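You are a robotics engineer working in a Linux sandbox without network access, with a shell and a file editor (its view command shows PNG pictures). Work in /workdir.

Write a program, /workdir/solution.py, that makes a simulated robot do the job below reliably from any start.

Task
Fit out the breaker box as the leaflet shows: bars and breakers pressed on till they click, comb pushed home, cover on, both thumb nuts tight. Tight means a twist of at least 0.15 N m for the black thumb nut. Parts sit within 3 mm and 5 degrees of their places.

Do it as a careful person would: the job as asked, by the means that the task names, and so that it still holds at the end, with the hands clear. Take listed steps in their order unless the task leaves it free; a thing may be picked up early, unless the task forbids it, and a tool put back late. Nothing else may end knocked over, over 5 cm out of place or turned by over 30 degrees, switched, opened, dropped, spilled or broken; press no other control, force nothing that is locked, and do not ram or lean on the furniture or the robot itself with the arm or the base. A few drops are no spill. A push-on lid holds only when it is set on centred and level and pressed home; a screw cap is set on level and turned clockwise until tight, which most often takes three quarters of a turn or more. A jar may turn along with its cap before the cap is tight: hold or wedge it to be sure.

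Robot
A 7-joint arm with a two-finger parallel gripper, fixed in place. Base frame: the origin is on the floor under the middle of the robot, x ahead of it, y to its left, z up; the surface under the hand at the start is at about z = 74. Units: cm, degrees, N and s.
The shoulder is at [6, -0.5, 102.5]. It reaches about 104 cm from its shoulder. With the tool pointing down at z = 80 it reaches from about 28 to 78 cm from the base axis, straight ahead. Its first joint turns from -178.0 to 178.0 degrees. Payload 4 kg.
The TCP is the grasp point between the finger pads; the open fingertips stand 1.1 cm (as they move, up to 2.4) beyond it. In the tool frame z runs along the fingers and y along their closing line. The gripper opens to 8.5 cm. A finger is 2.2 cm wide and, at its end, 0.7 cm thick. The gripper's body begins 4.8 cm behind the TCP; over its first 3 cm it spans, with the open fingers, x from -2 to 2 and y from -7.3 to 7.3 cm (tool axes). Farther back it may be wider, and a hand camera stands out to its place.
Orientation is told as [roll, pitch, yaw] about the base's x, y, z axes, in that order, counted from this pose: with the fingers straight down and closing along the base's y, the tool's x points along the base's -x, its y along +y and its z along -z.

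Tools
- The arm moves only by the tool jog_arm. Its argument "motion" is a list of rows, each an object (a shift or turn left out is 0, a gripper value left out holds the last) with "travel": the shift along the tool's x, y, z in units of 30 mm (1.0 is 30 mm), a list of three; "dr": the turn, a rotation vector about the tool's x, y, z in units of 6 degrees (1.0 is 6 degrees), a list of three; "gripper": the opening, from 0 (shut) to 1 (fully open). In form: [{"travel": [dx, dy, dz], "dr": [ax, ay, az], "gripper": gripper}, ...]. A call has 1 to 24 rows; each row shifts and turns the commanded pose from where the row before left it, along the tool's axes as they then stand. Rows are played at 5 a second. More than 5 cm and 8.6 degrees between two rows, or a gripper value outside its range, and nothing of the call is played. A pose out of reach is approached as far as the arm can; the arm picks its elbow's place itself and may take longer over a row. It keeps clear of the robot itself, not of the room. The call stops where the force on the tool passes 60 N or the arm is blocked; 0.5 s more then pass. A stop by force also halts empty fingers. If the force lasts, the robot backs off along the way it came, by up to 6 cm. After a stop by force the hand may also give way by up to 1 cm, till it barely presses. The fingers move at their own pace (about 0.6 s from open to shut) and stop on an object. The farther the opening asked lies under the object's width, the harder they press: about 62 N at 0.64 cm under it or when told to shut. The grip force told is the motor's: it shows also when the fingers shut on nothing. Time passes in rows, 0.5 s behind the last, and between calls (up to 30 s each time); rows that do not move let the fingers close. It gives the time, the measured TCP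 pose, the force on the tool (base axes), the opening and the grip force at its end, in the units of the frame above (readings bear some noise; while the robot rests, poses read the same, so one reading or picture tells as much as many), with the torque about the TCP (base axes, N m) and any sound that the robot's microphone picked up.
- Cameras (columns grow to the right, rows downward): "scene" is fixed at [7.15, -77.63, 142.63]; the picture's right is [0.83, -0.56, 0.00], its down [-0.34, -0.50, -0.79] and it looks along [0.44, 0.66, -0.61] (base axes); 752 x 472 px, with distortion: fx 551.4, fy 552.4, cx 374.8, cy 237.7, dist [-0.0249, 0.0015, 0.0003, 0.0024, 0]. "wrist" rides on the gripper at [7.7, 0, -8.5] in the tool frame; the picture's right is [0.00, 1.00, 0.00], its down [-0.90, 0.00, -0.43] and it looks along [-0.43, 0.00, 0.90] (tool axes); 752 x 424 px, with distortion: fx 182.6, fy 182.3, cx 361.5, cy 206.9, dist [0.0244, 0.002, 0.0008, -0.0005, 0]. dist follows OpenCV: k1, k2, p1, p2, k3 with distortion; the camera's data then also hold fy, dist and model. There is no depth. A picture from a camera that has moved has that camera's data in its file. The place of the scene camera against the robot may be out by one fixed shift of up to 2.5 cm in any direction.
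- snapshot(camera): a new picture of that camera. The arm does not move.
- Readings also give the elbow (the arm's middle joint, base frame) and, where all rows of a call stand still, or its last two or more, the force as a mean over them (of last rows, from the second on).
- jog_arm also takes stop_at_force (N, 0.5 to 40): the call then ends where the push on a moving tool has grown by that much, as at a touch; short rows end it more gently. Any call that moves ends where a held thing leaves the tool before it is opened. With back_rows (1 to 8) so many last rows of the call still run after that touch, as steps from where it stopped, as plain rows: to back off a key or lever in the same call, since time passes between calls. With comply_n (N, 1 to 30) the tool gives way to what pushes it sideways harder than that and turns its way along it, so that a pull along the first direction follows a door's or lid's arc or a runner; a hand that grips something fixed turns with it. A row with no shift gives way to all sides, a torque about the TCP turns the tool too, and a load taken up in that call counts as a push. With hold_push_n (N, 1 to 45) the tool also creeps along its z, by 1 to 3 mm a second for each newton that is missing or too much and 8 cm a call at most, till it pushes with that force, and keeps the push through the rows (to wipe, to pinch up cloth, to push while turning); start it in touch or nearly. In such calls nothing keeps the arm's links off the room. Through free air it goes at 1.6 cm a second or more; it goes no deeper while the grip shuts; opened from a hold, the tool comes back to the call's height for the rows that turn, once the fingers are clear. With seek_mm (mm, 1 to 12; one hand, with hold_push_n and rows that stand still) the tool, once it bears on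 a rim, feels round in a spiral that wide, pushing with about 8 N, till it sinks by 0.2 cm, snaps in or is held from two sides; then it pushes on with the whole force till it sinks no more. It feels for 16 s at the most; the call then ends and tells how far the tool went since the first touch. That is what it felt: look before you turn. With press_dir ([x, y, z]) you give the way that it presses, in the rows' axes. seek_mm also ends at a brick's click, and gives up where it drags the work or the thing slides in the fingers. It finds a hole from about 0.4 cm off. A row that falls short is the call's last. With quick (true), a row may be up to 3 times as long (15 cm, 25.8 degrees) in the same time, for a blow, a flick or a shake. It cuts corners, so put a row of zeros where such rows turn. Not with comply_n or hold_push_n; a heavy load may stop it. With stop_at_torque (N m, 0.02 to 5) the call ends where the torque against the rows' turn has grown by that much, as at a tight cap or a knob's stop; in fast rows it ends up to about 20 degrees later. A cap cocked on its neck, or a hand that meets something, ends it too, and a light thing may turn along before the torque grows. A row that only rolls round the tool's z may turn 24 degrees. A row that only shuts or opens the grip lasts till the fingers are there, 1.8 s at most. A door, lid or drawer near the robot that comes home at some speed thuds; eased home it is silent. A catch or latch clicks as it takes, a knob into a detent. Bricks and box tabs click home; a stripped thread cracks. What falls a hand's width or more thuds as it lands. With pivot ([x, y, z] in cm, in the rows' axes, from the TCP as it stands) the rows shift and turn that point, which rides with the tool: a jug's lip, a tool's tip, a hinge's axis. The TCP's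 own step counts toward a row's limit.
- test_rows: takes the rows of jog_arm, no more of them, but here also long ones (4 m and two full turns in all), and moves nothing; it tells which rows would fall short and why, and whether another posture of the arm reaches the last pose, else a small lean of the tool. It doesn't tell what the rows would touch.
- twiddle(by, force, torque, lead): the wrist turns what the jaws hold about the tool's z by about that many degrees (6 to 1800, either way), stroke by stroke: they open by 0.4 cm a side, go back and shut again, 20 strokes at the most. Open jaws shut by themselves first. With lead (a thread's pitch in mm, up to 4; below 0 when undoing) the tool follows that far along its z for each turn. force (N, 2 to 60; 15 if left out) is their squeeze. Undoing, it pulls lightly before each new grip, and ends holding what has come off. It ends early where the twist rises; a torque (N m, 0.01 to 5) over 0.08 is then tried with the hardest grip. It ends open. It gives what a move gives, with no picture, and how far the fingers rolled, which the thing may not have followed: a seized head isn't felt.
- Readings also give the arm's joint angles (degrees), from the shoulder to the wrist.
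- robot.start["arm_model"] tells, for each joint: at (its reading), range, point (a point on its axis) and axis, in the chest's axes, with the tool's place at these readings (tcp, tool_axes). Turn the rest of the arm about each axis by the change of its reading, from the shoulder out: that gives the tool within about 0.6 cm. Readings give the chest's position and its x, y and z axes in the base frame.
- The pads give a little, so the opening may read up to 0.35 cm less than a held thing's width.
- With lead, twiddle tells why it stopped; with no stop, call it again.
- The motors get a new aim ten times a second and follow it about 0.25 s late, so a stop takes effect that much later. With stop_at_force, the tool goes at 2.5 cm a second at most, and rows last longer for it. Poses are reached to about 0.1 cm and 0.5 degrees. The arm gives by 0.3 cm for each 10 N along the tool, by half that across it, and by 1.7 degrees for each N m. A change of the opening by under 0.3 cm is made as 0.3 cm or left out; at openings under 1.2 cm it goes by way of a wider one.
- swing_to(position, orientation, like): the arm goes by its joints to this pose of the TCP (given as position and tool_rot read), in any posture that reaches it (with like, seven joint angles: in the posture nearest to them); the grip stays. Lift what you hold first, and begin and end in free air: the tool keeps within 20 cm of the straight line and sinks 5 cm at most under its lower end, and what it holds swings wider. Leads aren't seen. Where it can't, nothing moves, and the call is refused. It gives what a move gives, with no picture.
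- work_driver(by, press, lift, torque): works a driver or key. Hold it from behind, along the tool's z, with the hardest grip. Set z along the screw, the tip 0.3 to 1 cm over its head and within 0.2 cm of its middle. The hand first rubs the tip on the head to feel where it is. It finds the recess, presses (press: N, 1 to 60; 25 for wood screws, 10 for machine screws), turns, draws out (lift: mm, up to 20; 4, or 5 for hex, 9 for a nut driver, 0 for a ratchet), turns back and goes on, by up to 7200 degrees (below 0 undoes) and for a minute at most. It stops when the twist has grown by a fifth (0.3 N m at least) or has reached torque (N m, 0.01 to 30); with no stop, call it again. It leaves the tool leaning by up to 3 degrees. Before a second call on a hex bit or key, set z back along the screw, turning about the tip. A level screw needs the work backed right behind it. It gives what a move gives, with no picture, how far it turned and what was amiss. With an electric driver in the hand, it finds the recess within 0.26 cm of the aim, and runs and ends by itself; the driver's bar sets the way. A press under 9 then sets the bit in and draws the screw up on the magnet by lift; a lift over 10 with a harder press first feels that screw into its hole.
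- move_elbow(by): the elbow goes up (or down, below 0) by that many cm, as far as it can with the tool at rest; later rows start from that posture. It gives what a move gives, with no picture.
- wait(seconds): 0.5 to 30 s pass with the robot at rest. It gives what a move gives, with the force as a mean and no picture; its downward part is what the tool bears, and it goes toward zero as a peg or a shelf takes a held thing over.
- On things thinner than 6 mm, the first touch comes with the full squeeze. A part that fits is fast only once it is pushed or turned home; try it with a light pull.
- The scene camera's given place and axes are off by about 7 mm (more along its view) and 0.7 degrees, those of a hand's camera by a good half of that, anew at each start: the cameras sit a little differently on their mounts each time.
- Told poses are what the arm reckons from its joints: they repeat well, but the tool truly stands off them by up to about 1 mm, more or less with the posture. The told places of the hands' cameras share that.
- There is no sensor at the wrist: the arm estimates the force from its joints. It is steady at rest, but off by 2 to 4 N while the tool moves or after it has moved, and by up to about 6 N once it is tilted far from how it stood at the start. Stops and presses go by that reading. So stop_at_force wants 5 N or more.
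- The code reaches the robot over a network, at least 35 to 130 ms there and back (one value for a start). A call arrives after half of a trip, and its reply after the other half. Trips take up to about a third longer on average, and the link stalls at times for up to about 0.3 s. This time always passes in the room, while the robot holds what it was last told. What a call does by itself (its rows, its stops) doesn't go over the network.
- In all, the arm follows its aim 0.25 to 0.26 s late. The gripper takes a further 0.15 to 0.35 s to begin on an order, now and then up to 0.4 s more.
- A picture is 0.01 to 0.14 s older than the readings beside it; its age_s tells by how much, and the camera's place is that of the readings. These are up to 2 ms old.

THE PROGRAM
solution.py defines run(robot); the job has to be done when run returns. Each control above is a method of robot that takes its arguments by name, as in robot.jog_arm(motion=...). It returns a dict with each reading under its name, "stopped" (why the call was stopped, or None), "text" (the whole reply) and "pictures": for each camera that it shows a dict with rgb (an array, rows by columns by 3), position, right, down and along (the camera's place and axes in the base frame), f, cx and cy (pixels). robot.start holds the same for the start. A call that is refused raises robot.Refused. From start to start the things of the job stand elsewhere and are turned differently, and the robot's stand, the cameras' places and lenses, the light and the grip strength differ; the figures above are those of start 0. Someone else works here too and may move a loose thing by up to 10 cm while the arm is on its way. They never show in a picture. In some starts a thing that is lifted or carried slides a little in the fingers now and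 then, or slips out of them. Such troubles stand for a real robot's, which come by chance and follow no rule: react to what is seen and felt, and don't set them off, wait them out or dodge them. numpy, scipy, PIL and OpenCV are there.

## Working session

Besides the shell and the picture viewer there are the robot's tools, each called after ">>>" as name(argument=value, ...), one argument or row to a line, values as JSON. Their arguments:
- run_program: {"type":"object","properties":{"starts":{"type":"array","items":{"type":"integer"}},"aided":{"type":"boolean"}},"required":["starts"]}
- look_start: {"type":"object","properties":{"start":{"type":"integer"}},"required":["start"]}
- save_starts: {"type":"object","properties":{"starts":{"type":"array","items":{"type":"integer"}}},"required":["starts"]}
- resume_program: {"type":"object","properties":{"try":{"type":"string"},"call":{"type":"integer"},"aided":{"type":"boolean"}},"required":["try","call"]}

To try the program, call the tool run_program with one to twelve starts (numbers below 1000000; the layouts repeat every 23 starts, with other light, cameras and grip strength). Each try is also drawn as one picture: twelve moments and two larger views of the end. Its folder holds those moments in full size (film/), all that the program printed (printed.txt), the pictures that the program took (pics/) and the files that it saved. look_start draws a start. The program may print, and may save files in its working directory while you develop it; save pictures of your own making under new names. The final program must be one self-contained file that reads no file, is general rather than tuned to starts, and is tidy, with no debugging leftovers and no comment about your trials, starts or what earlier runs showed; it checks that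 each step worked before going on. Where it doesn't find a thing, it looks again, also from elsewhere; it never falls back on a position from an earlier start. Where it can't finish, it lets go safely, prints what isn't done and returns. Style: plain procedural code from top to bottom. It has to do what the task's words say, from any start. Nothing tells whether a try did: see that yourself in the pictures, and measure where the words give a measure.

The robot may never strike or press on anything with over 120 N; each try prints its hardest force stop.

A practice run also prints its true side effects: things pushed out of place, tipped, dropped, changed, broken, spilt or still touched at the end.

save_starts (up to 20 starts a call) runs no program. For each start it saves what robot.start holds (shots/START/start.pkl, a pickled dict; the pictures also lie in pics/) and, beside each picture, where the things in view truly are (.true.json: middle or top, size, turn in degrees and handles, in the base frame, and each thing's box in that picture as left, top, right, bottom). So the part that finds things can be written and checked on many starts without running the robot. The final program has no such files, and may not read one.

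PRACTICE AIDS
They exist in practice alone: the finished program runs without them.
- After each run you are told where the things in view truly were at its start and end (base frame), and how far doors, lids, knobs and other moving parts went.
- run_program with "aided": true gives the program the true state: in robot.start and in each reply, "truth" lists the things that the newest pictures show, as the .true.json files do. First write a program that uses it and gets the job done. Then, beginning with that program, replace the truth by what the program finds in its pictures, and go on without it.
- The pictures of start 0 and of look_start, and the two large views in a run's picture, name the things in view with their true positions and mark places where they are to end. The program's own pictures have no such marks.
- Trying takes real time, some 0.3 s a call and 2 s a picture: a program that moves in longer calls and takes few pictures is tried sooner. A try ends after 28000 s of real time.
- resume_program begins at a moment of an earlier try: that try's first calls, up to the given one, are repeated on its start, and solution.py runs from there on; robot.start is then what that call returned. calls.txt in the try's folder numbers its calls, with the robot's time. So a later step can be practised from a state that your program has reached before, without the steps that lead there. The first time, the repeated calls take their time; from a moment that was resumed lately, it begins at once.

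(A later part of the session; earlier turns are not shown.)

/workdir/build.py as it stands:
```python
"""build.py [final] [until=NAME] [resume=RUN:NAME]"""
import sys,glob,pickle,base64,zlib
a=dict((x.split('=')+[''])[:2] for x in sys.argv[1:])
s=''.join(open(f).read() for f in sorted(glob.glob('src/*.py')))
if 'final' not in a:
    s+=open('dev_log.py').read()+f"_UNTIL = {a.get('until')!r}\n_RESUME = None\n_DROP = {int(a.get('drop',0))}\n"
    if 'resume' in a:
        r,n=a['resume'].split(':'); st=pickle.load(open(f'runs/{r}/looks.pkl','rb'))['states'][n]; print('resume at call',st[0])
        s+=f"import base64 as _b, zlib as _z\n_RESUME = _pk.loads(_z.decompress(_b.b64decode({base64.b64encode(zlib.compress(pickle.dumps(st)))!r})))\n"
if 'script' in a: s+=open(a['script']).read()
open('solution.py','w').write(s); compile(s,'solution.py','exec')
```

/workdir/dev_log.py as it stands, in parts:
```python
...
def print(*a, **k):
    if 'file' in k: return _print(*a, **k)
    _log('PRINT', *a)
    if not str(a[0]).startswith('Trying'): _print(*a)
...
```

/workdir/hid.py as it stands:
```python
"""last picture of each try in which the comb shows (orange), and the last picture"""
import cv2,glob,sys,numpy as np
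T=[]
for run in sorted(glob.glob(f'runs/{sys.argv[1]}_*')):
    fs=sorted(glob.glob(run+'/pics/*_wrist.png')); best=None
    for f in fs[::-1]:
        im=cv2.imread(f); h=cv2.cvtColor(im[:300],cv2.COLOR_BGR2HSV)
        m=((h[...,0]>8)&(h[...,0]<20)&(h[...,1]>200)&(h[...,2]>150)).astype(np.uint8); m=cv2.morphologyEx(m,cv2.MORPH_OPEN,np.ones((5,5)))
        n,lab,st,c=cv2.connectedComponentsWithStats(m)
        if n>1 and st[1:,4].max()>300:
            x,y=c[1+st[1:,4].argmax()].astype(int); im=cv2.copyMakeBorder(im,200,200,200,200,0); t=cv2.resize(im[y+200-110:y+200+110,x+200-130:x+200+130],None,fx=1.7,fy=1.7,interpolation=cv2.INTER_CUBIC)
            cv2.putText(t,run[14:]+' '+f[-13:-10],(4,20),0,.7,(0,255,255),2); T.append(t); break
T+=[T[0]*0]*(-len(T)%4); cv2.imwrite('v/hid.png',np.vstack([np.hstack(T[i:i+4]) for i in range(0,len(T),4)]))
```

```bash
cd /workdir; grep "PRINT\|Error" runs/045_*/log.txt | cut -c1-200; f=$(grep -l "missed the blue" runs/045_*/log.txt); for g in $f; do echo == $g; grep -n "missed the blue" -B22 -A40 $g | cut -c1-220; done
```

```text
runs/045_start156/log.txt:  55    90 PRINT Trying again: the fingers missed the blue bar
runs/045_start156/log.txt:  76   132 PRINT Trying again: it slipped out of the fingers
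runs/045_start156/log.txt: 306   509 PRINT Trying again: it slipped out of the fingers
runs/045_start156/log.txt: 354   595 PRINT Trying again: it slipped out of the fingers
runs/045_start156/log.txt: 458   780 PRINT Trying again: it slipped out of the fingers
runs/045_start157/log.txt: 123   217 PRINT Trying again: it slipped out of the fingers
runs/045_start171/log.txt: 197   356 PRINT Trying again: it slipped out of the fingers
runs/045_start171/log.txt: 251   474 PRINT Trying again: it slipped out of the fingers
runs/045_start171/log.txt: 303   580 PRINT Trying again: it slipped out of the fingers
runs/045_start176/log.txt:  55    94 PRINT Trying again: the fingers missed the blue bar
runs/045_start176/log.txt:  77   138 PRINT Trying again: it slipped out of the fingers
runs/045_start176/log.txt: 108   195 PRINT Trying again: a thing has moved
runs/045_start176/log.txt: 205   369 PRINT Trying again: it slipped out of the fingers
== runs/045_start156/log.txt
1-   2     9 unwind [-2.7 13.  -7.1 89.1  1.8 77.9 -2. ]
2-  11    19 find base q0.59 58.6 1.4 77.8 up 0 0 1 yaw -90
3-  24    38 SEARCH ['blue bar', 'green bar', 'main switch', 'earth leakage unit', 'white breaker', 'first grey breaker', 'second grey breaker', 'black breaker', 'comb', 'cover', 'first nut', 'second nut']
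4-  45    62 find cover q0.87 56.0 -38.0 76.8 up 0 0 1 yaw -90
5-  45    62 find comb q0.73 64.1 42.3 74.8 up 0 0 1 yaw -82
6-  45    62 find main switch q0.70 62.3 16.7 77.6 up 0 -0 1 yaw -84
7-  45    62 find earth leakage unit q0.80 62.4 23.0 77.6 up -0 -0 1 yaw -99
8-  45    62 find blue bar q0.80 53.4 53.5 74.7 up -0 1 0 yaw 81
9-  45    62 find green bar q0.62 55.1 38.5 74.7 up 0 1 0 yaw 144
10-  45    62 find first nut q0.79 52.0 -18.7 74.7 up -0 0 1 yaw -0
11-  45    62 find second nut q0.72 46.9 6.8 74.7 up -0 -0 1 yaw -0
12-  45    62 find white breaker q0.72 55.6 28.7 77.6 up -0 0 1 yaw -95
13-  45    62 find black breaker q0.72 51.2 23.9 77.6 up -0 0 1 yaw -96
14-  45    62 find first grey breaker q0.59 53.2 33.4 77.6 up 0 -0 1 yaw -92
15-  45    62 find second grey breaker q0.60 51.0 15.9 77.6 up -0 0 1 yaw -77
16-  45    62 survey 43.5 67.8 mount 0.15 0.09 -0.43 /-0.0 0.3 -0.1
17-  45    62 ===== blue bar
18-  47    62 GRIP blue bar w5.6 h0 at 53 54 76 t0 r-54 > 55 47 76 t0 r109
19-  51    81 look#14 True blue bar q0.81/81 d[-0.04 0.00 0.01 /-0.0 0.1 0.0] err[0.19 -0.03 0.00 -0]
20-  53    87 lower 0.06 F 1 -0 0 xy 0.01 0.04
21-  54    89 shut 0.0
22:  55    90 PRINT Trying again: the fingers missed the blue bar
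23-  56    92 SEARCH ['blue bar']
24-  65    99 scan#15:3 truth blue bar {(62.1, 56.3, 74.7): 90} in base ['-55.3 3.5 0.7']
25-  65    99 find blue bar q0.81 62.3 56.2 74.7 up -0 1 0 yaw 70
26-  65    99 fallen blue bar q0.81 62.3 56.2 74.7 up -0.0 1.0 0.0
27-  67    99 GRIP blue bar w2.2 h0 at 62 55 77 t25 r28 > 58 55 77 t25 r-59
28-  71   122 look#18 True blue bar q0.84/50 d[0.01 0.00 -0.04 /0.0 -0.1 -0.0] err[0.19 -0.07 0.00 -0]
29-  73   128 lower -0.08 F -0 1 1 xy -0.02 -0.04
30-  74   129 shut 2.2
31-  75   130 STOP stopped in row 5: the held thing left the tool; the commanded pose is now the measured one [] [61.88, 55.33, 84.51] [28.8, 66.3, -36.3, 45.1, 25.9, 52.3, 18.7] [-0.5, 0.7, -0.9]
32-  76   132 PRINT Trying again: it slipped out of the fingers
33-  77   132 SEARCH ['blue bar']
34-  86   141 scan#19:3 truth blue bar {(62.2, 56.5, 74.7): 90} in base ['-55.5 3.6 0.7']
35-  86   141 find blue bar q0.80 62.3 56.4 74.7 up -0 1 0 yaw 61
36-  86   141 fallen blue bar q0.80 62.3 56.4 74.7 up -0.0 1.0 0.0
37-  88   141 GRIP blue bar w2.2 h0 at 62 56 77 t25 r19 > 55 52 77 t25 r-13
38-  92   164 look#22 True blue bar q0.83/52 d[-0.01 0.00 -0.02 /0.0 -0.5 0.0] err[0.11 -0.06 -0.00 -1]
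39-  94   170 lower -0.06 F -0 0 -0 xy -0.01 0.01
40-  95   172 shut 2.2
41-  99   176 look#23 True blue bar* q0.92/60 d[0.09 0.04 0.10 /0.0 -0.1 0.0] err[0.18 -0.12 0.04 1]
42- 100   181 lower 0.16 F -1 2 3 xy 0.06 0.02
43- 104   183 GRIP blue bar w5.6 h0 at 56 51 76 t35 r-102 > 54 46 76 t55 r-25
44- 108   193 look#24 True blue bar q0.84/61 d[0.03 0.00 -0.04 /0.0 -0.8 0.0] err[0.14 -0.06 0.00 0]
45- 110   200 lower -0.08 F 1 -0 -1 xy 0.00 0.10
46- 111   202 shut 5.6
47- 115   208 look#25 True blue bar* q0.64/107 d[-0.05 -0.11 0.15 /-0.1 0.0 0.0] err[0.13 -0.05 0.34 0]
48- 116   216 lower 0.31 F 0 0 1 xy 0.04 -0.00
49- 120   219 GRIP blue bar w1.4 h0 at 56 46 77 t0 r66 > seat t0 r-95
50- 125   226 look#26 True blue bar q0.64/95 d[-0.05 -0.07 0.00 /-0.0 -0.0 0.6] err[0.13 -0.13 0.06 1]
51- 127   233 lower 0.00 F -1 0 1 xy 0.04 -0.03
52- 128   234 shut 1.4
53- 132   242 look#27 True blue bar* q0.82/77 d[0.30 0.09 -0.00 /-0.0 0.0 -0.1] err[0.08 -0.15 0.28 0] | base q0.88/454 d[0.03 0.00 0.00 /-0.0 -0.0 0.0] err[0.08 -0.05 -0.00 0]
54- 134   248 lower 0.00 F 0 -1 1 xy -0.02 -0.04
55- 136   248 look#28 True blue bar* q0.81/79 d[-0.01 0.02 -0.00 /-0.0 0.0 -0.0] err[0.08 -0.09 0.30 -0] | base q0.81/606 d[-0.03 -0.01 0.00 /-0.0 0.0 0.1] err[0.06 -0.02 0.00 0]
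56- 140   254 lower 0.80 F -0 -1 1 xy 0.04 -0.04
57- 141   256 rub z -0.01 F -0 -2 4
58- 143   259 heard snap F [-8.8, -2.0, 23.8]
59- 144   260 press True sank 0.15 F -2 -2 10 at -4.42 6.25 1.44 /0.1 -0.3 0.3
60- 146   263 ===== green bar
61- 148   263 GRIP green bar w5.6 h0 at 55 39 76 t15 r20 > 57 45 76 t15 r97
62- 153   277 look#29 True green bar q0.67/82 d[-0.03 0.00 0.01 /-0.0 0.1 0.0] err[0.11 -0.01 0.00 0]
== runs/045_start176/log.txt
1-   2     9 unwind [40.3 25.8  7.3 70.4 -3.2 84.1 -1. ]
2-  11    18 find base q0.73 62.0 -8.3 77.8 up -0 -0 1 yaw -88
3-  24    37 SEARCH ['blue bar', 'green bar', 'main switch', 'earth leakage unit', 'white breaker', 'first grey breaker', 'second grey breaker', 'black breaker', 'comb', 'cover', 'first nut', 'second nut']
4-  45    61 find cover q0.86 60.8 -50.8 76.8 up -0 0 1 yaw -92
5-  45    61 find comb q0.82 59.8 27.7 74.8 up -0 0 1 yaw -2
6-  45    61 find main switch q0.74 68.2 7.2 77.6 up -0 -0 1 yaw -92
7-  45    61 find earth leakage unit q0.79 67.0 15.9 77.6 up -0 -0 1 yaw -79
8-  45    61 find blue bar q0.89 57.5 36.9 74.7 up 0 1 0 yaw 63
9-  45    61 find green bar q0.84 67.2 40.4 74.7 up 0 1 0 yaw -3
10-  45    61 find first nut q0.74 66.9 -26.1 74.7 up -0 0 1 yaw -0
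11-  45    61 find second nut q0.71 50.5 -6.4 74.7 up -0 -0 1 yaw -0
12-  45    61 find white breaker q0.77 56.7 16.8 77.6 up 0 0 1 yaw -88
13-  45    61 find black breaker q0.69 56.1 12.8 77.6 up -0 -0 1 yaw -93
14-  45    61 find first grey breaker q0.55 61.1 22.4 77.6 up 0 0 1 yaw -88
15-  45    61 find second grey breaker q0.61 58.4 8.2 77.6 up 0 -0 1 yaw -103
16-  45    61 survey 48.3 72.9 mount -0.29 -0.23 -0.18 /-0.4 0.5 -0.1
17-  45    61 ===== blue bar
18-  47    61 GRIP blue bar w5.6 h0 at 57 37 76 t0 r-60 > 60 38 76 t0 r102
19-  51    85 look#14 True blue bar q0.87/77 d[0.04 -0.00 -0.04 /-0.0 -0.1 0.0] err[0.11 0.05 0.00 -1]
20-  53    91 lower 0.06 F -1 1 0 xy 0.00 0.07
21-  54    92 shut 0.0
22:  55    94 PRINT Trying again: the fingers missed the blue bar
23-  56    95 SEARCH ['blue bar']
24-  65   102 scan#15:3 truth blue bar {(57.0, 45.9, 74.7): 90} in base ['-54.5 -2.9 0.7']
25-  65   102 find blue bar q0.82 57.1 45.9 74.7 up -0 1 0 yaw 66
26-  65   102 fallen blue bar q0.82 57.1 45.9 74.7 up -0.0 1.0 0.0
27-  67   102 GRIP blue bar w2.2 h0 at 57 46 77 t0 r27 > 59 36 77 t0 r-91
28-  71   124 look#18 True blue bar q0.94/70 d[-0.01 -0.00 -0.04 /-0.0 0.0 0.0] err[0.03 0.00 0.00 0]
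29-  73   129 lower -0.05 F 1 0 -0 xy 0.02 0.02
30-  74   131 shut 2.21
31-  76   136 STOP stopped in row 18: the held thing left the tool; the commanded pose is now the measured one [] [59.32, 35.47, 85.84] [40.4, 54.7, 17.3, 55.0, -14.9, 71.9, -85.5] [-0.7, 1.1, -0.4]
32-  77   138 PRINT Trying again: it slipped out of the fingers
33-  77   138 SEARCH ['blue bar']
34-  86   145 scan#19:3 truth blue bar {(64.2, 39.2, 74.7): 90} in base ['-47.5 4.0 0.7']
35-  86   145 find blue bar q0.78 64.2 39.1 74.7 up -0 1 -0 yaw -42
36-  86   145 fallen blue bar q0.78 64.2 39.1 74.7 up -0.0 1.0 -0.0
37-  88   145 GRIP blue bar w5.6 h0 at 63 38 76 t50 r17 > 60 35 76 t40 r89
38-  92   168 look#22 True blue bar q0.84/61 d[-0.02 -0.00 -0.03 /0.0 0.0 -0.0] err[-0.03 -0.05 -0.00 -0]
39-  94   175 lower 0.04 F -1 0 -0 xy -0.00 -0.06
40-  95   177 shut 5.61
41-  99   183 SEARCH ['green bar']
42- 108   195 scan#24:3 truth green bar {(68.7, 41.6, 74.7): 90} in base ['-49.8 8.6 0.7']
43- 108   195 find green bar q0.71 68.7 41.5 74.7 up -0 1 -0 yaw -15
44- 108   195 fallen green bar q0.71 68.7 41.5 74.7 up -0.0 1.0 -0.0
45- 108   195 look#23 False 
46- 108   195 PRINT Trying again: a thing has moved
47- 112   214 look#27 True blue bar* q0.86/44 d[0.01 -0.00 0.00 /-0.0 0.1 0.0] err[0.12 0.04 0.16 -0]
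48- 113   220 lower 0.20 F -0 0 1 xy 0.05 -0.01
49- 117   222 GRIP blue bar w1.4 h0 at 61 43 77 t0 r10 > seat t0 r-85
50- 122   229 look#28 True blue bar q0.78/98 d[-0.05 0.07 0.00 /0.0 -0.0 -0.5] err[-0.04 0.01 0.06 -1]
51- 124   235 lower -0.03 F 1 0 -0 xy -0.01 -0.00
52- 125   236 shut 1.41
53- 130   245 look#29 True blue bar* q0.80/73 d[-0.14 -0.01 -0.00 /0.0 -0.0 0.0] err[-0.05 0.10 0.08 0] | base q0.88/449 d[0.00 -0.01 -0.00 /-0.0 -0.0 -0.0] err[-0.03 0.05 -0.00 0]
54- 132   250 lower 0.01 F 1 1 -0 xy -0.03 0.00
55- 134   251 look#30 True blue bar* q0.87/70 d[-0.02 0.03 -0.00 /-0.0 -0.0 -0.1] err[-0.02 0.18 0.08 0] | base q0.83/578 d[-0.02 0.01 0.00 /-0.0 0.0 0.0] err[-0.03 0.06 -0.00 0]
56- 138   256 lower 0.54 F -1 1 1 xy 0.02 0.05
57- 139   259 rub z -0.01 F -2 2 5
58- 140   260 heard snap F [-5.5, 1.9, 10.5]
59- 141   261 press True sank 0.11 F -3 2 6 at -4.56 6.21 1.22 /0.0 -0.0 -0.0
60- 143   264 ===== green bar
61- 145   264 GRIP green bar w5.6 h0 at 68 40 76 t50 r45 > 60 37 76 t40 r103
62- 149   275 look#31 True green bar q0.67/63 d[0.01 0.00 -0.02 /0.0 -0.9 -0.0] err[-0.01 -0.05 0.00 -1]
```

```bash
cd /workdir; export OMP_NUM_THREADS=1 OPENBLAS_NUM_THREADS=1; python build.py final; cp solution.py final_046.py; wc -l solution.py; awk 'length>120' solution.py | wc -l; grep -n "truth\|open(\|pickle\|imwrite\|_log\|debug" solution.py; python -m pyflakes solution.py 2>&1 | head; sed -n 1,30p solution.py
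```

```text
1932 solution.py
0
python3.13: No module named pyflakes
"""Fits out the breaker box as its leaflet shows.

Lengths are in cm, angles in degrees; a pose is a 4 x 4 matrix. Things are found by fitting
models made of blocks and cylinders to the pictures of the hand camera.
"""
import cv2
import numpy as np
from scipy.spatial.transform import Rotation

X, Y, Z = np.eye(3)
TABLE_Z = 74.0
TRAVEL_Z = TABLE_Z + 9.3                    # above everything that stands on the table
SAFE_DEPTH = 12                             # things are carried this far in from the table's edge
DOWN = np.diag([-1.0, 1.0, -1.0])           # the tool's axes at roll, pitch and yaw 0
CAMERA = np.array([7.7, 0.0, -8.5])         # the hand camera in the tool's frame
CELL = 0.3                                  # grid of the search for things
FINE_CELL = 0.15                            # the same for fallen things
ON_TABLE = (3, 3, 0.003, 0.01, 0.01, 15)    # how far a fit may shift and turn a resting thing
FALLEN = (3, 3, 2, 20, 20, 20)              # the same for one that lies on other things
FIRM_IN_HAND = (0.3, 0.1, 0.005, 0.2, 0.2, 0.3)     # the same, in the tool's axes, for a held thing
LOOSE_IN_HAND = (0.5, 0.1, 0.5, 1, 5, 1)            # and for one that has slid in the fingers

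# The leaflet's steps: each part with its place in the frame of the box's base.
SEATS = {'blue bar': (-4.5, 6.2, 1.2), 'green bar': (3.5, 6.2, 1.2),
         'main switch': (-5.55, 0, 0.8), 'earth leakage unit': (-1.85, 0, 0.8),
         'white breaker': (0.925, 0, 0.8), 'first grey breaker': (2.775, 0, 0.8),
         'second grey breaker': (4.625, 0, 0.8), 'black breaker': (6.475, 0, 0.8),
         'comb': (1.85, -4.64, 2.0), 'cover': (0, 0, 1.8),
         'first nut': (-9.7, -6.4, 5.8), 'second nut': (9.7, 6.4, 5.8)}
EASIEST_FIRST = ('base', 'cover', 'comb', 'main switch', 'earth leakage unit', 'blue bar', 'green bar', 'first nut',
```

>>> run_program(
  starts=[178,179,180,181,182,183,184,185,186,187,188,189],
)

```text
start 178: the program ran to its end; ended at 1381 s after 599 calls; force stops 0; side effects: none; picture: runs/046_start178/film.png
truly, at the start (base frame, cm): breaker box base middle [58.2, -5.6, 77.8], turned -90.0 degrees; orange comb busbar middle [62.6, 35.8, 74.8], turned -105.0 degrees; breaker box cover middle [58.5, -35.0, 76.7], turned -90.0 degrees; red main switch middle [53.2, 45.6, 75.8], turned 84.0 degrees; earth leakage unit middle [60.9, 17.2, 75.8], turned 140.0 degrees; white breaker middle [51.8, 22.1, 77.5], turned -77.0 degrees; grey breaker middle [51.0, 12.0, 77.5], turned -73.0 degrees; grey breaker middle [53.6, 29.5, 77.5], turned -103.0 degrees; black breaker middle [50.5, 16.8, 77.5], turned -84.0 degrees; blue neutral bar middle [47.1, 35.9, 74.7], turned -100.0 degrees; green earth bar middle [52.7, 36.1, 75.1], turned -117.0 degrees; black thumb nut middle [46.7, -26.6, 74.7], turned -25.0 degrees; black thumb nut middle [47.3, -13.5, 74.7], turned 180.0 degrees
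truly, at the end (base frame, cm): breaker box base middle [58.2, -5.6, 77.8], turned -90.0 degrees; breaker box cover middle [58.2, -5.5, 78.5], turned -90.0 degrees; red main switch middle [58.2, 0.0, 78.3], turned -90.0 degrees; earth leakage unit middle [58.2, -3.7, 78.3], turned -90.0 degrees; white breaker middle [58.2, -6.5, 78.3], turned -90.0 degrees; grey breaker middle [58.2, -10.2, 78.3], turned -90.0 degrees; grey breaker middle [58.2, -8.3, 78.3], turned -90.0 degrees; black breaker middle [58.2, -12.0, 78.3], turned -90.0 degrees; black thumb nut middle [64.6, -15.3, 80.5], turned -110.0 degrees; black thumb nut middle [51.9, 4.2, 80.5], turned 89.0 degrees; leaflet middle [77.4, -4.0, 87.3], turned -90.0 degrees
Trying again: it slipped out of the fingers
Trying again: it slipped out of the fingers
Trying again: it slipped out of the fingers
Trying again: it slipped out of the fingers
Trying again: it slipped out of the fingers

start 179: the program ran to its end; ended at 1270 s after 557 calls; force stops 0; side effects: none; picture: runs/046_start179/film.png
truly, at the start (base frame, cm): breaker box base middle [58.5, 1.0, 77.8], turned -90.0 degrees; orange comb busbar middle [64.0, 42.3, 74.8], turned -82.0 degrees; breaker box cover middle [56.0, -37.9, 76.7], turned -90.0 degrees; red main switch middle [62.2, 16.7, 77.5], turned -84.0 degrees; earth leakage unit middle [62.3, 23.0, 77.5], turned -99.0 degrees; white breaker middle [55.5, 28.7, 77.5], turned -95.0 degrees; grey breaker middle [50.9, 15.9, 77.5], turned -76.0 degrees; grey breaker middle [53.1, 33.4, 77.5], turned -91.0 degrees; black breaker middle [51.1, 23.9, 77.5], turned -96.0 degrees; blue neutral bar middle [53.2, 53.5, 74.7], turned 82.0 degrees; green earth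 bar middle [55.0, 38.5, 74.7], turned 145.0 degrees; black thumb nut middle [51.9, -18.7, 74.7], turned -32.0 degrees; black thumb nut middle [46.8, 6.8, 74.7], turned 130.0 degrees; leaflet middle [77.6, -44.0, 87.3], turned 90.0 degrees; leaflet middle [77.4, 1.0, 87.3], turned -90.0 degrees
truly, at the end (base frame, cm): breaker box base middle [58.5, 1.0, 77.8], turned -90.0 degrees; breaker box cover middle [58.4, 1.1, 78.5], turned -90.0 degrees; red main switch middle [58.5, 6.5, 78.3], turned -90.0 degrees; earth leakage unit middle [58.5, 2.8, 78.3], turned -90.0 degrees; white breaker middle [58.5, 0.1, 78.3], turned -90.0 degrees; grey breaker middle [58.5, -3.6, 78.3], turned -90.0 degrees; grey breaker middle [58.5, -1.8, 78.3], turned -90.0 degrees; black breaker middle [58.5, -5.5, 78.3], turned -90.0 degrees; black thumb nut middle [64.9, -8.7, 80.5], turned -117.0 degrees; black thumb nut middle [52.1, 10.7, 80.5], turned 44.0 degrees; leaflet middle [77.4, 1.0, 87.3], turned -90.0 degrees
Trying again: it slipped out of the fingers
Trying again: it slipped out of the fingers

start 180: the program ran to its end; ended at 1121 s after 448 calls; force stops 0; side effects: none; picture: runs/046_start180/film.png
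truly, at the start (base frame, cm): breaker box base middle [54.4, -9.5, 77.8], turned 95.0 degrees; orange comb busbar middle [64.1, 28.3, 74.8], turned -86.0 degrees; breaker box cover middle [55.4, -42.7, 76.7], turned -82.0 degrees; red main switch middle [62.5, 7.2, 77.5], turned -77.0 degrees; earth leakage unit middle [62.0, 13.8, 77.5], turned -86.0 degrees; white breaker middle [52.1, 17.6, 77.5], turned -90.0 degrees; grey breaker middle [49.5, 8.8, 77.5], turned -87.0 degrees; grey breaker middle [55.9, 23.3, 77.5], turned -90.0 degrees; black breaker middle [51.9, 13.8, 77.5], turned -88.0 degrees; blue neutral bar middle [48.1, 25.6, 74.7], turned -88.0 degrees; green earth bar middle [58.7, 36.4, 74.7], turned -103.0 degrees; black thumb nut middle [50.4, -27.7, 74.7], turned -81.0 degrees; black thumb nut middle [63.5, -24.6, 74.7], turned -145.0 degrees
truly, at the end (base frame, cm): breaker box base middle [54.4, -9.5, 77.8], turned 95.0 degrees; breaker box cover middle [54.5, -9.6, 78.5], turned 95.0 degrees; red main switch middle [54.8, -15.0, 78.3], turned 95.0 degrees; earth leakage unit middle [54.5, -11.4, 78.3], turned 95.0 degrees; white breaker middle [54.3, -8.6, 78.3], turned 94.0 degrees; grey breaker middle [54.2, -6.7, 78.3], turned 95.0 degrees; grey breaker middle [54.0, -4.9, 78.3], turned 94.0 degrees; black breaker middle [53.9, -3.1, 78.3], turned 95.0 degrees; black thumb nut middle [47.2, -0.4, 80.5], turned -169.0 degrees; black thumb nut middle [61.6, -18.7, 80.5], turned -94.0 degrees; leaflet middle [78.6, -8.1, 87.3], turned -89.0 degrees; leaflet middle [77.6, -54.0, 87.3], turned 90.0 degrees

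start 181: the program ran to its end; ended at 1225 s after 521 calls; force stops 0; side effects: none; picture: runs/046_start181/film.png
truly, at the start (base frame, cm): breaker box base middle [73.5, -14.0, 77.8], turned -90.0 degrees; orange comb busbar middle [65.5, 25.0, 74.8], turned 7.0 degrees; breaker box cover middle [70.8, -47.4, 76.7], turned 95.0 degrees; red main switch middle [77.0, 2.4, 77.5], turned -93.0 degrees; earth leakage unit middle [77.0, 11.2, 77.5], turned -116.0 degrees; white breaker middle [66.0, 12.9, 77.5], turned -101.0 degrees; grey breaker middle [66.8, 2.0, 77.5], turned -95.0 degrees; grey breaker middle [64.9, 18.1, 77.5], turned -75.0 degrees; black breaker middle [65.1, 6.2, 77.5], turned -95.0 degrees; blue neutral bar middle [66.6, 32.7, 74.7], turned 100.0 degrees; green earth bar middle [74.2, 21.7, 74.7], turned 95.0 degrees; black thumb nut middle [69.6, -29.6, 74.7], turned 101.0 degrees; black thumb nut middle [62.1, -27.9, 74.7], turned 97.0 degrees
truly, at the end (base frame, cm): breaker box base middle [66.1, -13.8, 77.8], turned -90.0 degrees; breaker box cover middle [66.0, -13.9, 78.5], turned -90.0 degrees; red main switch middle [66.1, -8.3, 78.3], turned -90.0 degrees; earth leakage unit middle [66.1, -12.0, 78.3], turned -90.0 degrees; white breaker middle [66.1, -14.8, 78.3], turned -90.0 degrees; grey breaker middle [66.1, -18.5, 78.3], turned -90.0 degrees; grey breaker middle [66.1, -16.6, 78.3], turned -90.0 degrees; black breaker middle [66.1, -20.3, 78.3], turned -90.0 degrees; black thumb nut middle [72.5, -23.5, 80.5], turned 161.0 degrees; black thumb nut middle [59.7, -4.1, 80.5], turned 159.0 degrees; leaflet middle [92.4, -14.0, 87.3], turned -90.0 degrees

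start 182: the program ran to its end; ended at 1227 s after 516 calls; force stops 0; side effects: none; picture: runs/046_start182/film.png
truly, at the start (base frame, cm): breaker box base middle [68.5, 6.0, 77.8], turned -90.0 degrees; orange comb busbar middle [73.5, 43.9, 74.8], turned -89.0 degrees; breaker box cover middle [65.9, -25.8, 76.7], turned -91.0 degrees; red main switch middle [71.9, 24.3, 77.5], turned -87.0 degrees; earth leakage unit middle [71.9, 29.8, 77.5], turned -93.0 degrees; white breaker middle [61.9, 33.1, 77.5], turned -81.0 degrees; grey breaker middle [60.9, 22.8, 77.5], turned -85.0 degrees; grey breaker middle [64.8, 40.4, 77.5], turned -69.0 degrees; black breaker middle [61.5, 27.7, 77.5], turned -98.0 degrees; blue neutral bar middle [57.0, 49.0, 74.7], turned -108.0 degrees; green earth bar middle [73.1, 55.8, 74.7], turned 1.0 degrees; black thumb nut middle [57.0, -11.1, 74.7], turned 159.0 degrees; black thumb nut middle [56.5, 9.5, 74.7], turned -142.0 degrees
truly, at the end (base frame, cm): breaker box base middle [68.5, 6.0, 77.8], turned -90.0 degrees; breaker box cover middle [68.4, 6.1, 78.5], turned -90.0 degrees; red main switch middle [68.5, 11.5, 78.3], turned -90.0 degrees; earth leakage unit middle [68.5, 7.8, 78.3], turned -90.0 degrees; white breaker middle [68.5, 5.1, 78.3], turned -90.0 degrees; grey breaker middle [68.5, 1.4, 78.3], turned -90.0 degrees; grey breaker middle [68.5, 3.2, 78.3], turned -90.0 degrees; black breaker middle [68.5, -0.5, 78.3], turned -90.0 degrees; black thumb nut middle [74.9, -3.7, 80.5], turned 65.0 degrees; black thumb nut middle [62.1, 15.7, 80.5], turned 129.0 degrees; leaflet middle [87.4, 6.0, 87.3], turned -90.0 degrees
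Trying again: it slipped out of the fingers
Trying again: it slipped out of the fingers

start 183: the program ran to its end; ended at 1284 s after 495 calls; force stops 0; side effects: none; picture: runs/046_start183/film.png
truly, at the start (base frame, cm): breaker box base middle [58.5, -9.0, 77.8], turned -90.0 degrees; orange comb busbar middle [53.2, 44.2, 74.8], turned -43.0 degrees; breaker box cover middle [58.5, -40.0, 76.7], turned -90.0 degrees; red main switch middle [62.0, 8.7, 77.5], turned -79.0 degrees; earth leakage unit middle [61.2, 22.3, 75.8], turned 126.0 degrees; white breaker middle [51.1, 19.9, 77.5], turned -85.0 degrees; grey breaker middle [51.3, 8.1, 77.5], turned -97.0 degrees; grey breaker middle [49.6, 24.1, 77.5], turned -95.0 degrees; black breaker middle [51.6, 13.2, 77.5], turned -89.0 degrees; blue neutral bar middle [48.9, 30.2, 74.7], turned 160.0 degrees; green earth bar middle [63.6, 33.2, 74.7], turned 95.0 degrees; black thumb nut middle [44.3, -8.7, 74.7], turned 60.0 degrees; black thumb nut middle [54.9, -25.8, 74.7], turned -25.0 degrees; leaflet middle [77.4, -9.0, 87.3], turned -90.0 degrees
truly, at the end (base frame, cm): breaker box base middle [58.5, -9.0, 77.8], turned -90.0 degrees; breaker box cover middle [58.5, -9.0, 78.5], turned -90.0 degrees; red main switch middle [58.5, -3.5, 78.3], turned -90.0 degrees; earth leakage unit middle [58.5, -7.2, 78.3], turned -90.0 degrees; white breaker middle [58.5, -10.0, 78.3], turned -90.0 degrees; grey breaker middle [58.5, -11.8, 78.3], turned -90.0 degrees; grey breaker middle [58.5, -13.7, 78.3], turned -90.0 degrees; black breaker middle [58.5, -15.5, 78.3], turned -90.0 degrees; black thumb nut middle [64.9, -18.7, 80.5], turned -40.0 degrees; black thumb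 nut middle [52.1, 0.7, 80.5], turned -108.0 degrees; leaflet middle [77.4, -9.0, 87.3], turned -90.0 degrees

start 184: the program ran to its end; ended at 1143 s after 474 calls; force stops 0; side effects: none; picture: runs/046_start184/film.png
truly, at the start (base frame, cm): breaker box base middle [57.6, -17.8, 77.8], turned -94.0 degrees; orange comb busbar middle [49.7, 29.7, 74.8], turned -12.0 degrees; breaker box cover middle [58.5, -45.0, 76.7], turned -90.0 degrees; red main switch middle [62.0, 2.4, 77.5], turned -86.0 degrees; earth leakage unit middle [61.7, 9.8, 77.5], turned -82.0 degrees; white breaker middle [49.8, 12.1, 77.5], turned -96.0 degrees; grey breaker middle [54.5, -3.2, 77.5], turned -84.0 degrees; grey breaker middle [51.7, 22.1, 77.5], turned -92.0 degrees; black breaker middle [50.9, 5.8, 77.5], turned -90.0 degrees; blue neutral bar middle [62.5, 33.3, 74.7], turned 179.0 degrees; green earth bar middle [60.8, 22.9, 74.7], turned -112.0 degrees; black thumb nut middle [45.4, -26.1, 74.7], turned 73.0 degrees; black thumb nut middle [47.2, -33.2, 74.7], turned 113.0 degrees; leaflet middle [77.4, -14.0, 87.3], turned -90.0 degrees
truly, at the end (base frame, cm): breaker box base middle [57.6, -17.8, 77.8], turned -94.0 degrees; breaker box cover middle [57.5, -17.6, 78.5], turned -94.0 degrees; red main switch middle [58.0, -12.2, 78.3], turned -94.0 degrees; earth leakage unit middle [57.8, -15.9, 78.3], turned -94.0 degrees; white breaker middle [57.6, -18.7, 78.3], turned -94.0 degrees; grey breaker middle [57.3, -22.4, 78.3], turned -94.0 degrees; grey breaker middle [57.4, -20.5, 78.3], turned -93.0 degrees; black breaker middle [57.2, -24.2, 78.3], turned -94.0 degrees; black thumb nut middle [63.4, -27.9, 80.5], turned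 -22.0 degrees; black thumb nut middle [51.9, -7.7, 80.5], turned 24.0 degrees; leaflet middle [77.4, -14.0, 87.3], turned -90.0 degrees

start 185: the program ran to its end; ended at 1324 s after 568 calls; force stops 0; side effects: none; picture: runs/046_start185/film.png
truly, at the start (base frame, cm): breaker box base middle [68.5, -9.0, 77.8], turned -90.0 degrees; orange comb busbar middle [75.0, 29.0, 74.8], turned -93.0 degrees; breaker box cover middle [65.2, -45.8, 76.7], turned 100.0 degrees; red main switch middle [71.9, 8.6, 77.5], turned -94.0 degrees; earth leakage unit middle [73.5, 15.0, 77.5], turned -90.0 degrees; white breaker middle [60.7, 17.4, 77.5], turned -93.0 degrees; grey breaker middle [60.2, 7.7, 77.5], turned -80.0 degrees; grey breaker middle [63.0, 23.8, 77.5], turned -118.0 degrees; black breaker middle [62.2, 12.7, 77.5], turned -89.0 degrees; blue neutral bar middle [56.3, -1.4, 74.7], turned 68.0 degrees; green earth bar middle [68.6, 36.5, 74.7], turned -147.0 degrees; black thumb nut middle [56.0, -11.3, 74.7], turned 175.0 degrees; black thumb nut middle [67.5, -24.9, 74.7], turned 18.0 degrees
truly, at the end (base frame, cm): breaker box base middle [67.7, -9.0, 77.8], turned -90.0 degrees; breaker box cover middle [67.7, -8.9, 78.5], turned -90.0 degrees; red main switch middle [67.7, -3.4, 78.3], turned -90.0 degrees; earth leakage unit middle [67.7, -7.1, 78.3], turned -90.0 degrees; white breaker middle [67.7, -9.9, 78.3], turned -90.0 degrees; grey breaker middle [67.7, -13.6, 78.3], turned -90.0 degrees; grey breaker middle [67.7, -11.8, 78.3], turned -90.0 degrees; black breaker middle [67.7, -15.5, 78.3], turned -90.0 degrees; black thumb nut middle [74.1, -18.7, 80.5], turned -121.0 degrees; black thumb nut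 middle [61.3, 0.7, 80.5], turned -73.0 degrees; leaflet middle [87.4, -9.0, 87.3], turned -90.0 degrees
Trying again: it slipped out of the fingers
Trying again: it slipped out of the fingers

start 186: the program ran to its end; ended at 1069 s after 441 calls; force stops 0; side effects: none; picture: runs/046_start186/film.png
truly, at the start (base frame, cm): breaker box base middle [53.5, 1.0, 77.8], turned -90.0 degrees; orange comb busbar middle [58.2, 36.5, 74.8], turned -86.0 degrees; breaker box cover middle [51.4, -38.7, 76.7], turned -86.0 degrees; red main switch middle [57.1, 17.2, 77.5], turned -88.0 degrees; earth leakage unit middle [57.1, 24.6, 77.5], turned -85.0 degrees; white breaker middle [44.8, 29.5, 77.5], turned -91.0 degrees; grey breaker middle [45.9, 16.9, 77.5], turned -93.0 degrees; grey breaker middle [47.1, 34.3, 77.5], turned -72.0 degrees; black breaker middle [45.7, 22.7, 77.5], turned -89.0 degrees; blue neutral bar middle [46.0, 44.1, 74.7], turned -108.0 degrees; green earth bar middle [54.8, 48.7, 74.7], turned 16.0 degrees; black thumb nut middle [44.3, -16.4, 74.7], turned 40.0 degrees; black thumb nut middle [39.0, -0.1, 74.7], turned 177.0 degrees; leaflet middle [72.4, 1.0, 87.3], turned -90.0 degrees
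truly, at the end (base frame, cm): breaker box base middle [53.5, 1.0, 77.8], turned -90.0 degrees; breaker box cover middle [53.4, 1.0, 78.5], turned -90.0 degrees; red main switch middle [53.5, 6.5, 78.3], turned -90.0 degrees; earth leakage unit middle [53.5, 2.8, 78.3], turned -90.0 degrees; white breaker middle [53.5, 0.1, 78.3], turned -90.0 degrees; grey breaker middle [53.5, -1.8, 78.3], turned -90.0 degrees; grey breaker middle [53.5, -3.6, 78.3], turned -90.0 degrees; black breaker middle [53.4, -5.5, 78.3], turned -90.0 degrees; black thumb nut middle [47.1, 10.7, 80.5], turned -55.0 degrees; black thumb nut middle [59.8, -8.7, 80.5], turned 84.0 degrees; leaflet middle [72.4, 1.0, 87.3], turned -90.0 degrees

start 187: the program ran to its end; ended at 1499 s after 664 calls; force stops 0; side effects: none; picture: runs/046_start187/film.png
truly, at the start (base frame, cm): breaker box base middle [62.6, -10.0, 77.8], turned -91.0 degrees; orange comb busbar middle [67.4, 39.4, 74.8], turned -106.0 degrees; breaker box cover middle [62.1, -42.1, 76.7], turned -92.0 degrees; red main switch middle [67.5, 9.4, 77.5], turned -76.0 degrees; earth leakage unit middle [67.7, 22.9, 75.8], turned -117.0 degrees; white breaker middle [55.8, 19.9, 77.5], turned -90.0 degrees; grey breaker middle [56.9, 6.2, 77.5], turned -77.0 degrees; grey breaker middle [54.1, 27.7, 77.5], turned -88.0 degrees; black breaker middle [55.5, 11.9, 77.5], turned -100.0 degrees; blue neutral bar middle [60.1, 35.3, 74.7], turned 81.0 degrees; green earth bar middle [57.2, 43.9, 74.7], turned 98.0 degrees; black thumb nut middle [50.6, -5.3, 74.7], turned 37.0 degrees; black thumb nut middle [67.9, -27.8, 74.7], turned -87.0 degrees
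truly, at the end (base frame, cm): breaker box base middle [62.6, -10.0, 77.8], turned -91.0 degrees; breaker box cover middle [62.6, -10.0, 78.5], turned -91.0 degrees; red main switch middle [62.7, -4.5, 78.3], turned -91.0 degrees; earth leakage unit middle [62.6, -8.2, 78.3], turned -91.0 degrees; white breaker middle [62.6, -11.0, 78.3], turned -91.0 degrees; grey breaker middle [62.5, -14.7, 78.3], turned -91.0 degrees; grey breaker middle [62.6, -12.8, 78.3], turned -91.0 degrees; black breaker middle [62.5, -16.5, 78.3], turned -91.0 degrees; black thumb nut middle [68.9, -19.8, 80.5], turned 101.0 degrees; black thumb nut middle [56.3, -0.2, 80.5], turned -178.0 degrees; leaflet middle [82.4, -9.0, 87.3], turned -90.0 degrees
Trying again: the fingers missed the blue bar
Trying again: it slipped out of the fingers
Trying again: it slipped out of the fingers
Trying again: the fingers missed the white breaker
Trying again: it slipped out of the fingers
Trying again: it slipped out of the fingers

start 188: the program ran to its end; ended at 1047 s after 427 calls; force stops 0; side effects: none; picture: runs/046_start188/film.png
truly, at the start (base frame, cm): breaker box base middle [67.2, -8.4, 77.8], turned -89.0 degrees; orange comb busbar middle [72.1, 30.3, 74.8], turned 90.0 degrees; breaker box cover middle [65.8, -45.7, 76.7], turned 81.0 degrees; red main switch middle [72.1, 8.7, 77.5], turned -98.0 degrees; earth leakage unit middle [72.3, 14.7, 77.5], turned -86.0 degrees; white breaker middle [59.6, 18.2, 77.5], turned -78.0 degrees; grey breaker middle [60.2, 7.1, 77.5], turned -84.0 degrees; grey breaker middle [60.6, 23.8, 77.5], turned -83.0 degrees; black breaker middle [61.6, 11.8, 77.5], turned -95.0 degrees; blue neutral bar middle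 [58.0, 37.5, 74.7], turned -161.0 degrees; green earth bar middle [63.8, 34.3, 75.1], turned -100.0 degrees; black thumb nut middle [64.2, -28.5, 74.7], turned -118.0 degrees; black thumb nut middle [69.7, -27.0, 74.7], turned -118.0 degrees; leaflet middle [87.7, -10.0, 87.3], turned -90.0 degrees
truly, at the end (base frame, cm): breaker box base middle [67.2, -8.4, 77.8], turned -89.0 degrees; breaker box cover middle [67.2, -8.4, 78.5], turned -90.0 degrees; red main switch middle [67.1, -2.8, 78.3], turned -89.0 degrees; earth leakage unit middle [67.2, -6.5, 78.3], turned -89.0 degrees; white breaker middle [67.2, -9.3, 78.3], turned -89.0 degrees; grey breaker middle [67.3, -13.0, 78.3], turned -89.0 degrees; grey breaker middle [67.3, -11.2, 78.3], turned -89.0 degrees; black breaker middle [67.3, -14.9, 78.3], turned -89.0 degrees; black thumb nut middle [73.8, -18.0, 80.5], turned 161.0 degrees; black thumb nut middle [60.7, 1.2, 80.5], turned 150.0 degrees; leaflet middle [87.7, -10.0, 87.3], turned -90.0 degrees

start 189: the program ran to its end; ended at 1230 s after 532 calls; force stops 0; side effects: none; picture: runs/046_start189/film.png
truly, at the start (base frame, cm): breaker box base middle [63.5, 6.0, 77.8], turned -90.0 degrees; orange comb busbar middle [67.4, 50.5, 74.8], turned -93.0 degrees; breaker box cover middle [59.4, -19.4, 76.7], turned -90.0 degrees; red main switch middle [65.0, 24.0, 75.8], turned 165.0 degrees; earth leakage unit middle [67.1, 32.4, 75.8], turned 60.0 degrees; white breaker middle [56.7, 33.7, 77.5], turned -73.0 degrees; grey breaker middle [56.7, 20.6, 77.5], turned -102.0 degrees; grey breaker middle [64.6, 40.6, 77.5], turned -67.0 degrees; black breaker middle [56.8, 26.3, 77.5], turned -83.0 degrees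; blue neutral bar middle [55.2, 41.8, 74.7], turned 60.0 degrees; green earth bar middle [59.5, 52.6, 74.7], turned -60.0 degrees; black thumb nut middle [52.1, 4.7, 74.7], turned 166.0 degrees; black thumb nut middle [51.8, 14.1, 74.7], turned 3.0 degrees
truly, at the end (base frame, cm): breaker box base middle [63.5, 6.0, 77.8], turned -90.0 degrees; breaker box cover middle [63.4, 6.0, 78.5], turned -90.0 degrees; red main switch middle [63.5, 11.5, 78.3], turned -90.0 degrees; earth leakage unit middle [63.5, 7.8, 78.3], turned -90.0 degrees; white breaker middle [63.5, 5.0, 78.3], turned -90.0 degrees; grey breaker middle [63.5, 3.2, 78.3], turned -90.0 degrees; grey breaker middle [63.5, 1.3, 78.3], turned -90.0 degrees; black breaker middle [63.5, -0.5, 78.3], turned -90.0 degrees; black thumb nut middle [57.1, 15.7, 80.5], turned 86.0 degrees; black thumb nut middle [69.9, -3.7, 80.5], turned 65.0 degrees; leaflet middle [83.7, 4.9, 87.3], turned -91.0 degrees
```

```bash
cd /workdir; export OMP_NUM_THREADS=1 OPENBLAS_NUM_THREADS=1; cmp solution.py final_046.py && echo same; ls runs/046_start178; for d in runs/046_*; do echo $d $(grep -c twiddle $d/calls.txt) slips $(grep -c slipped $d/printed.txt) other: $(grep -v "slipped" $d/printed.txt | tr '\n' ';'); done; grep twiddle runs/046_start178/calls.txt | cut -c1-300; python hid.py 046
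```

```text
same
calls.txt
film
film.png
pics
printed.txt
solution.py
runs/046_start178 9 slips 5 other:
runs/046_start179 9 slips 2 other:
runs/046_start180 9 slips 0 other:
runs/046_start181 9 slips 0 other:
runs/046_start182 9 slips 2 other:
runs/046_start183 9 slips 0 other:
runs/046_start184 9 slips 0 other:
runs/046_start185 9 slips 2 other:
runs/046_start186 9 slips 0 other:
runs/046_start187 9 slips 4 other: Trying again: the fingers missed the blue bar;Trying again: the fingers missed the white breaker;
runs/046_start188 9 slips 0 other:
runs/046_start189 9 slips 0 other:
543 984.9 s twiddle
546 1056.8 s twiddle
549 1107.5 s twiddle
552 1120.5 s twiddle
577 1212.9 s twiddle
580 1286.8 s twiddle
583 1340.0 s twiddle
586 1352.5 s twiddle
596 1377.4 s twiddle
```

View /workdir/v/hid.png

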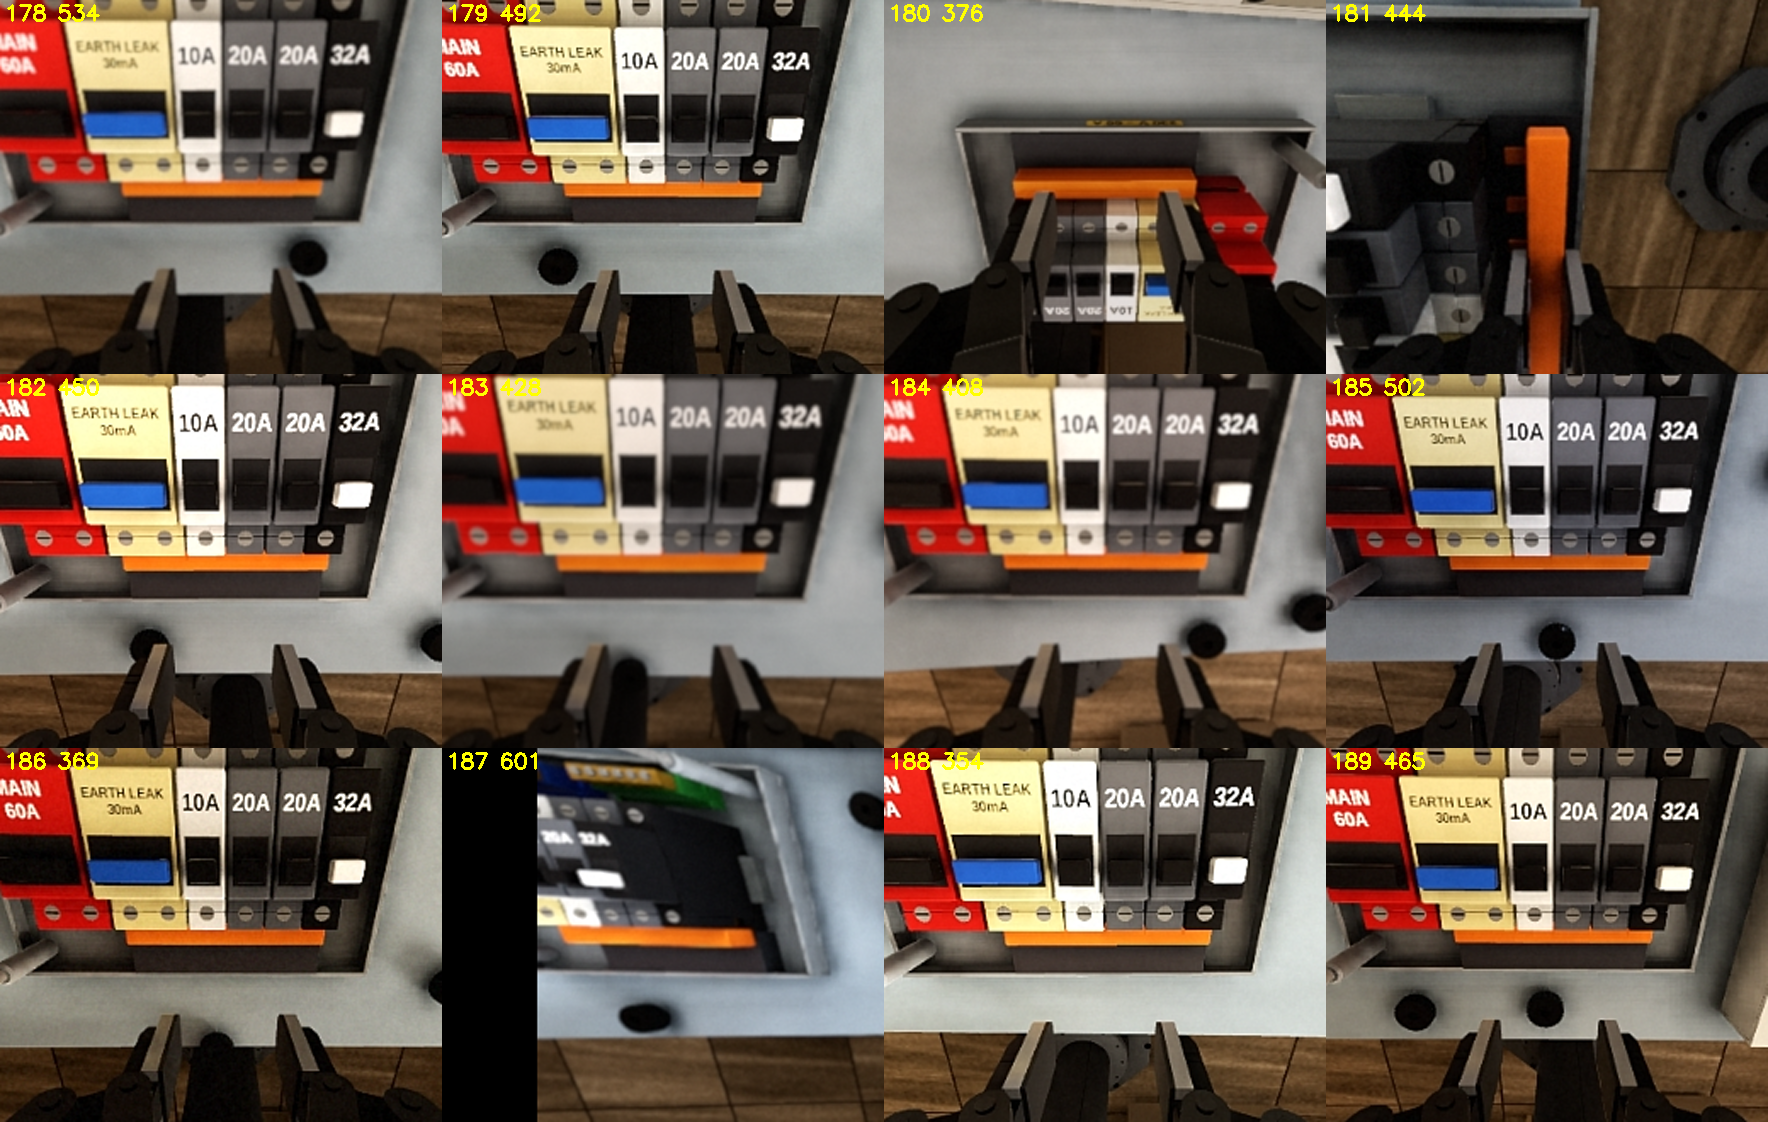

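```bash
cd /workdir; ls runs/046_start181/pics | grep wrist.png | tail -16; python - <<'E'
import cv2,glob,numpy as np
fs=[f for f in sorted(glob.glob('runs/046_start181/pics/*_wrist.png')) if int(f[-13:-10])>444]
T=[]
for f in fs[:14]:
    im=cv2.imread(f); cv2.putText(im,f[-13:-10],(4,20),0,.7,(0,255,255),2); T.append(im)
print([f[-13:-10] for f in fs])
T=T[:6]; T+=[T[0]*0]*(-len(T)%2)
cv2.imwrite('v/h181.png',np.vstack([np.hstack(T[i:i+2]) for i in range(0,len(T),2)]))
E
sed -n 440,470p runs/046_start181/calls.txt
```

```text
409_wrist.png
413_wrist.png
432_wrist.png
439_wrist.png
444_wrist.png
456_wrist.png
462_wrist.png
470_wrist.png
474_wrist.png
497_wrist.png
504_wrist.png
509_wrist.png
535_wrist.png
542_wrist.png
546_wrist.png
570_wrist.png
['456', '462', '470', '474', '497', '504', '509', '535', '542', '546', '570']
440 734.6 s jog_arm
441 737.0 s jog_arm
442 738.0 s jog_arm
443 738.3 s test_rows
444 738.4 s test_rows
445 740.0 s jog_arm
446 745.4 s jog_arm
447 746.5 s wait
448 746.6 s snapshot
449 748.1 s jog_arm
450 752.6 s jog_arm
451 753.8 s jog_arm
452 755.4 s jog_arm
453 760.5 s jog_arm
454 761.6 s wait
455 761.7 s snapshot
456 765.2 s jog_arm
457 766.4 s jog_arm
458 767.5 s wait
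459 767.6 s snapshot
460 770.9 s jog_arm
461 771.7 s jog_arm
462 773.7 s jog_arm
463 774.7 s jog_arm
464 775.5 s jog_arm
465 837.6 s twiddle
466 838.4 s jog_arm
467 839.1 s jog_arm
468 909.9 s twiddle
469 910.7 s jog_arm
470 911.5 s jog_arm
```

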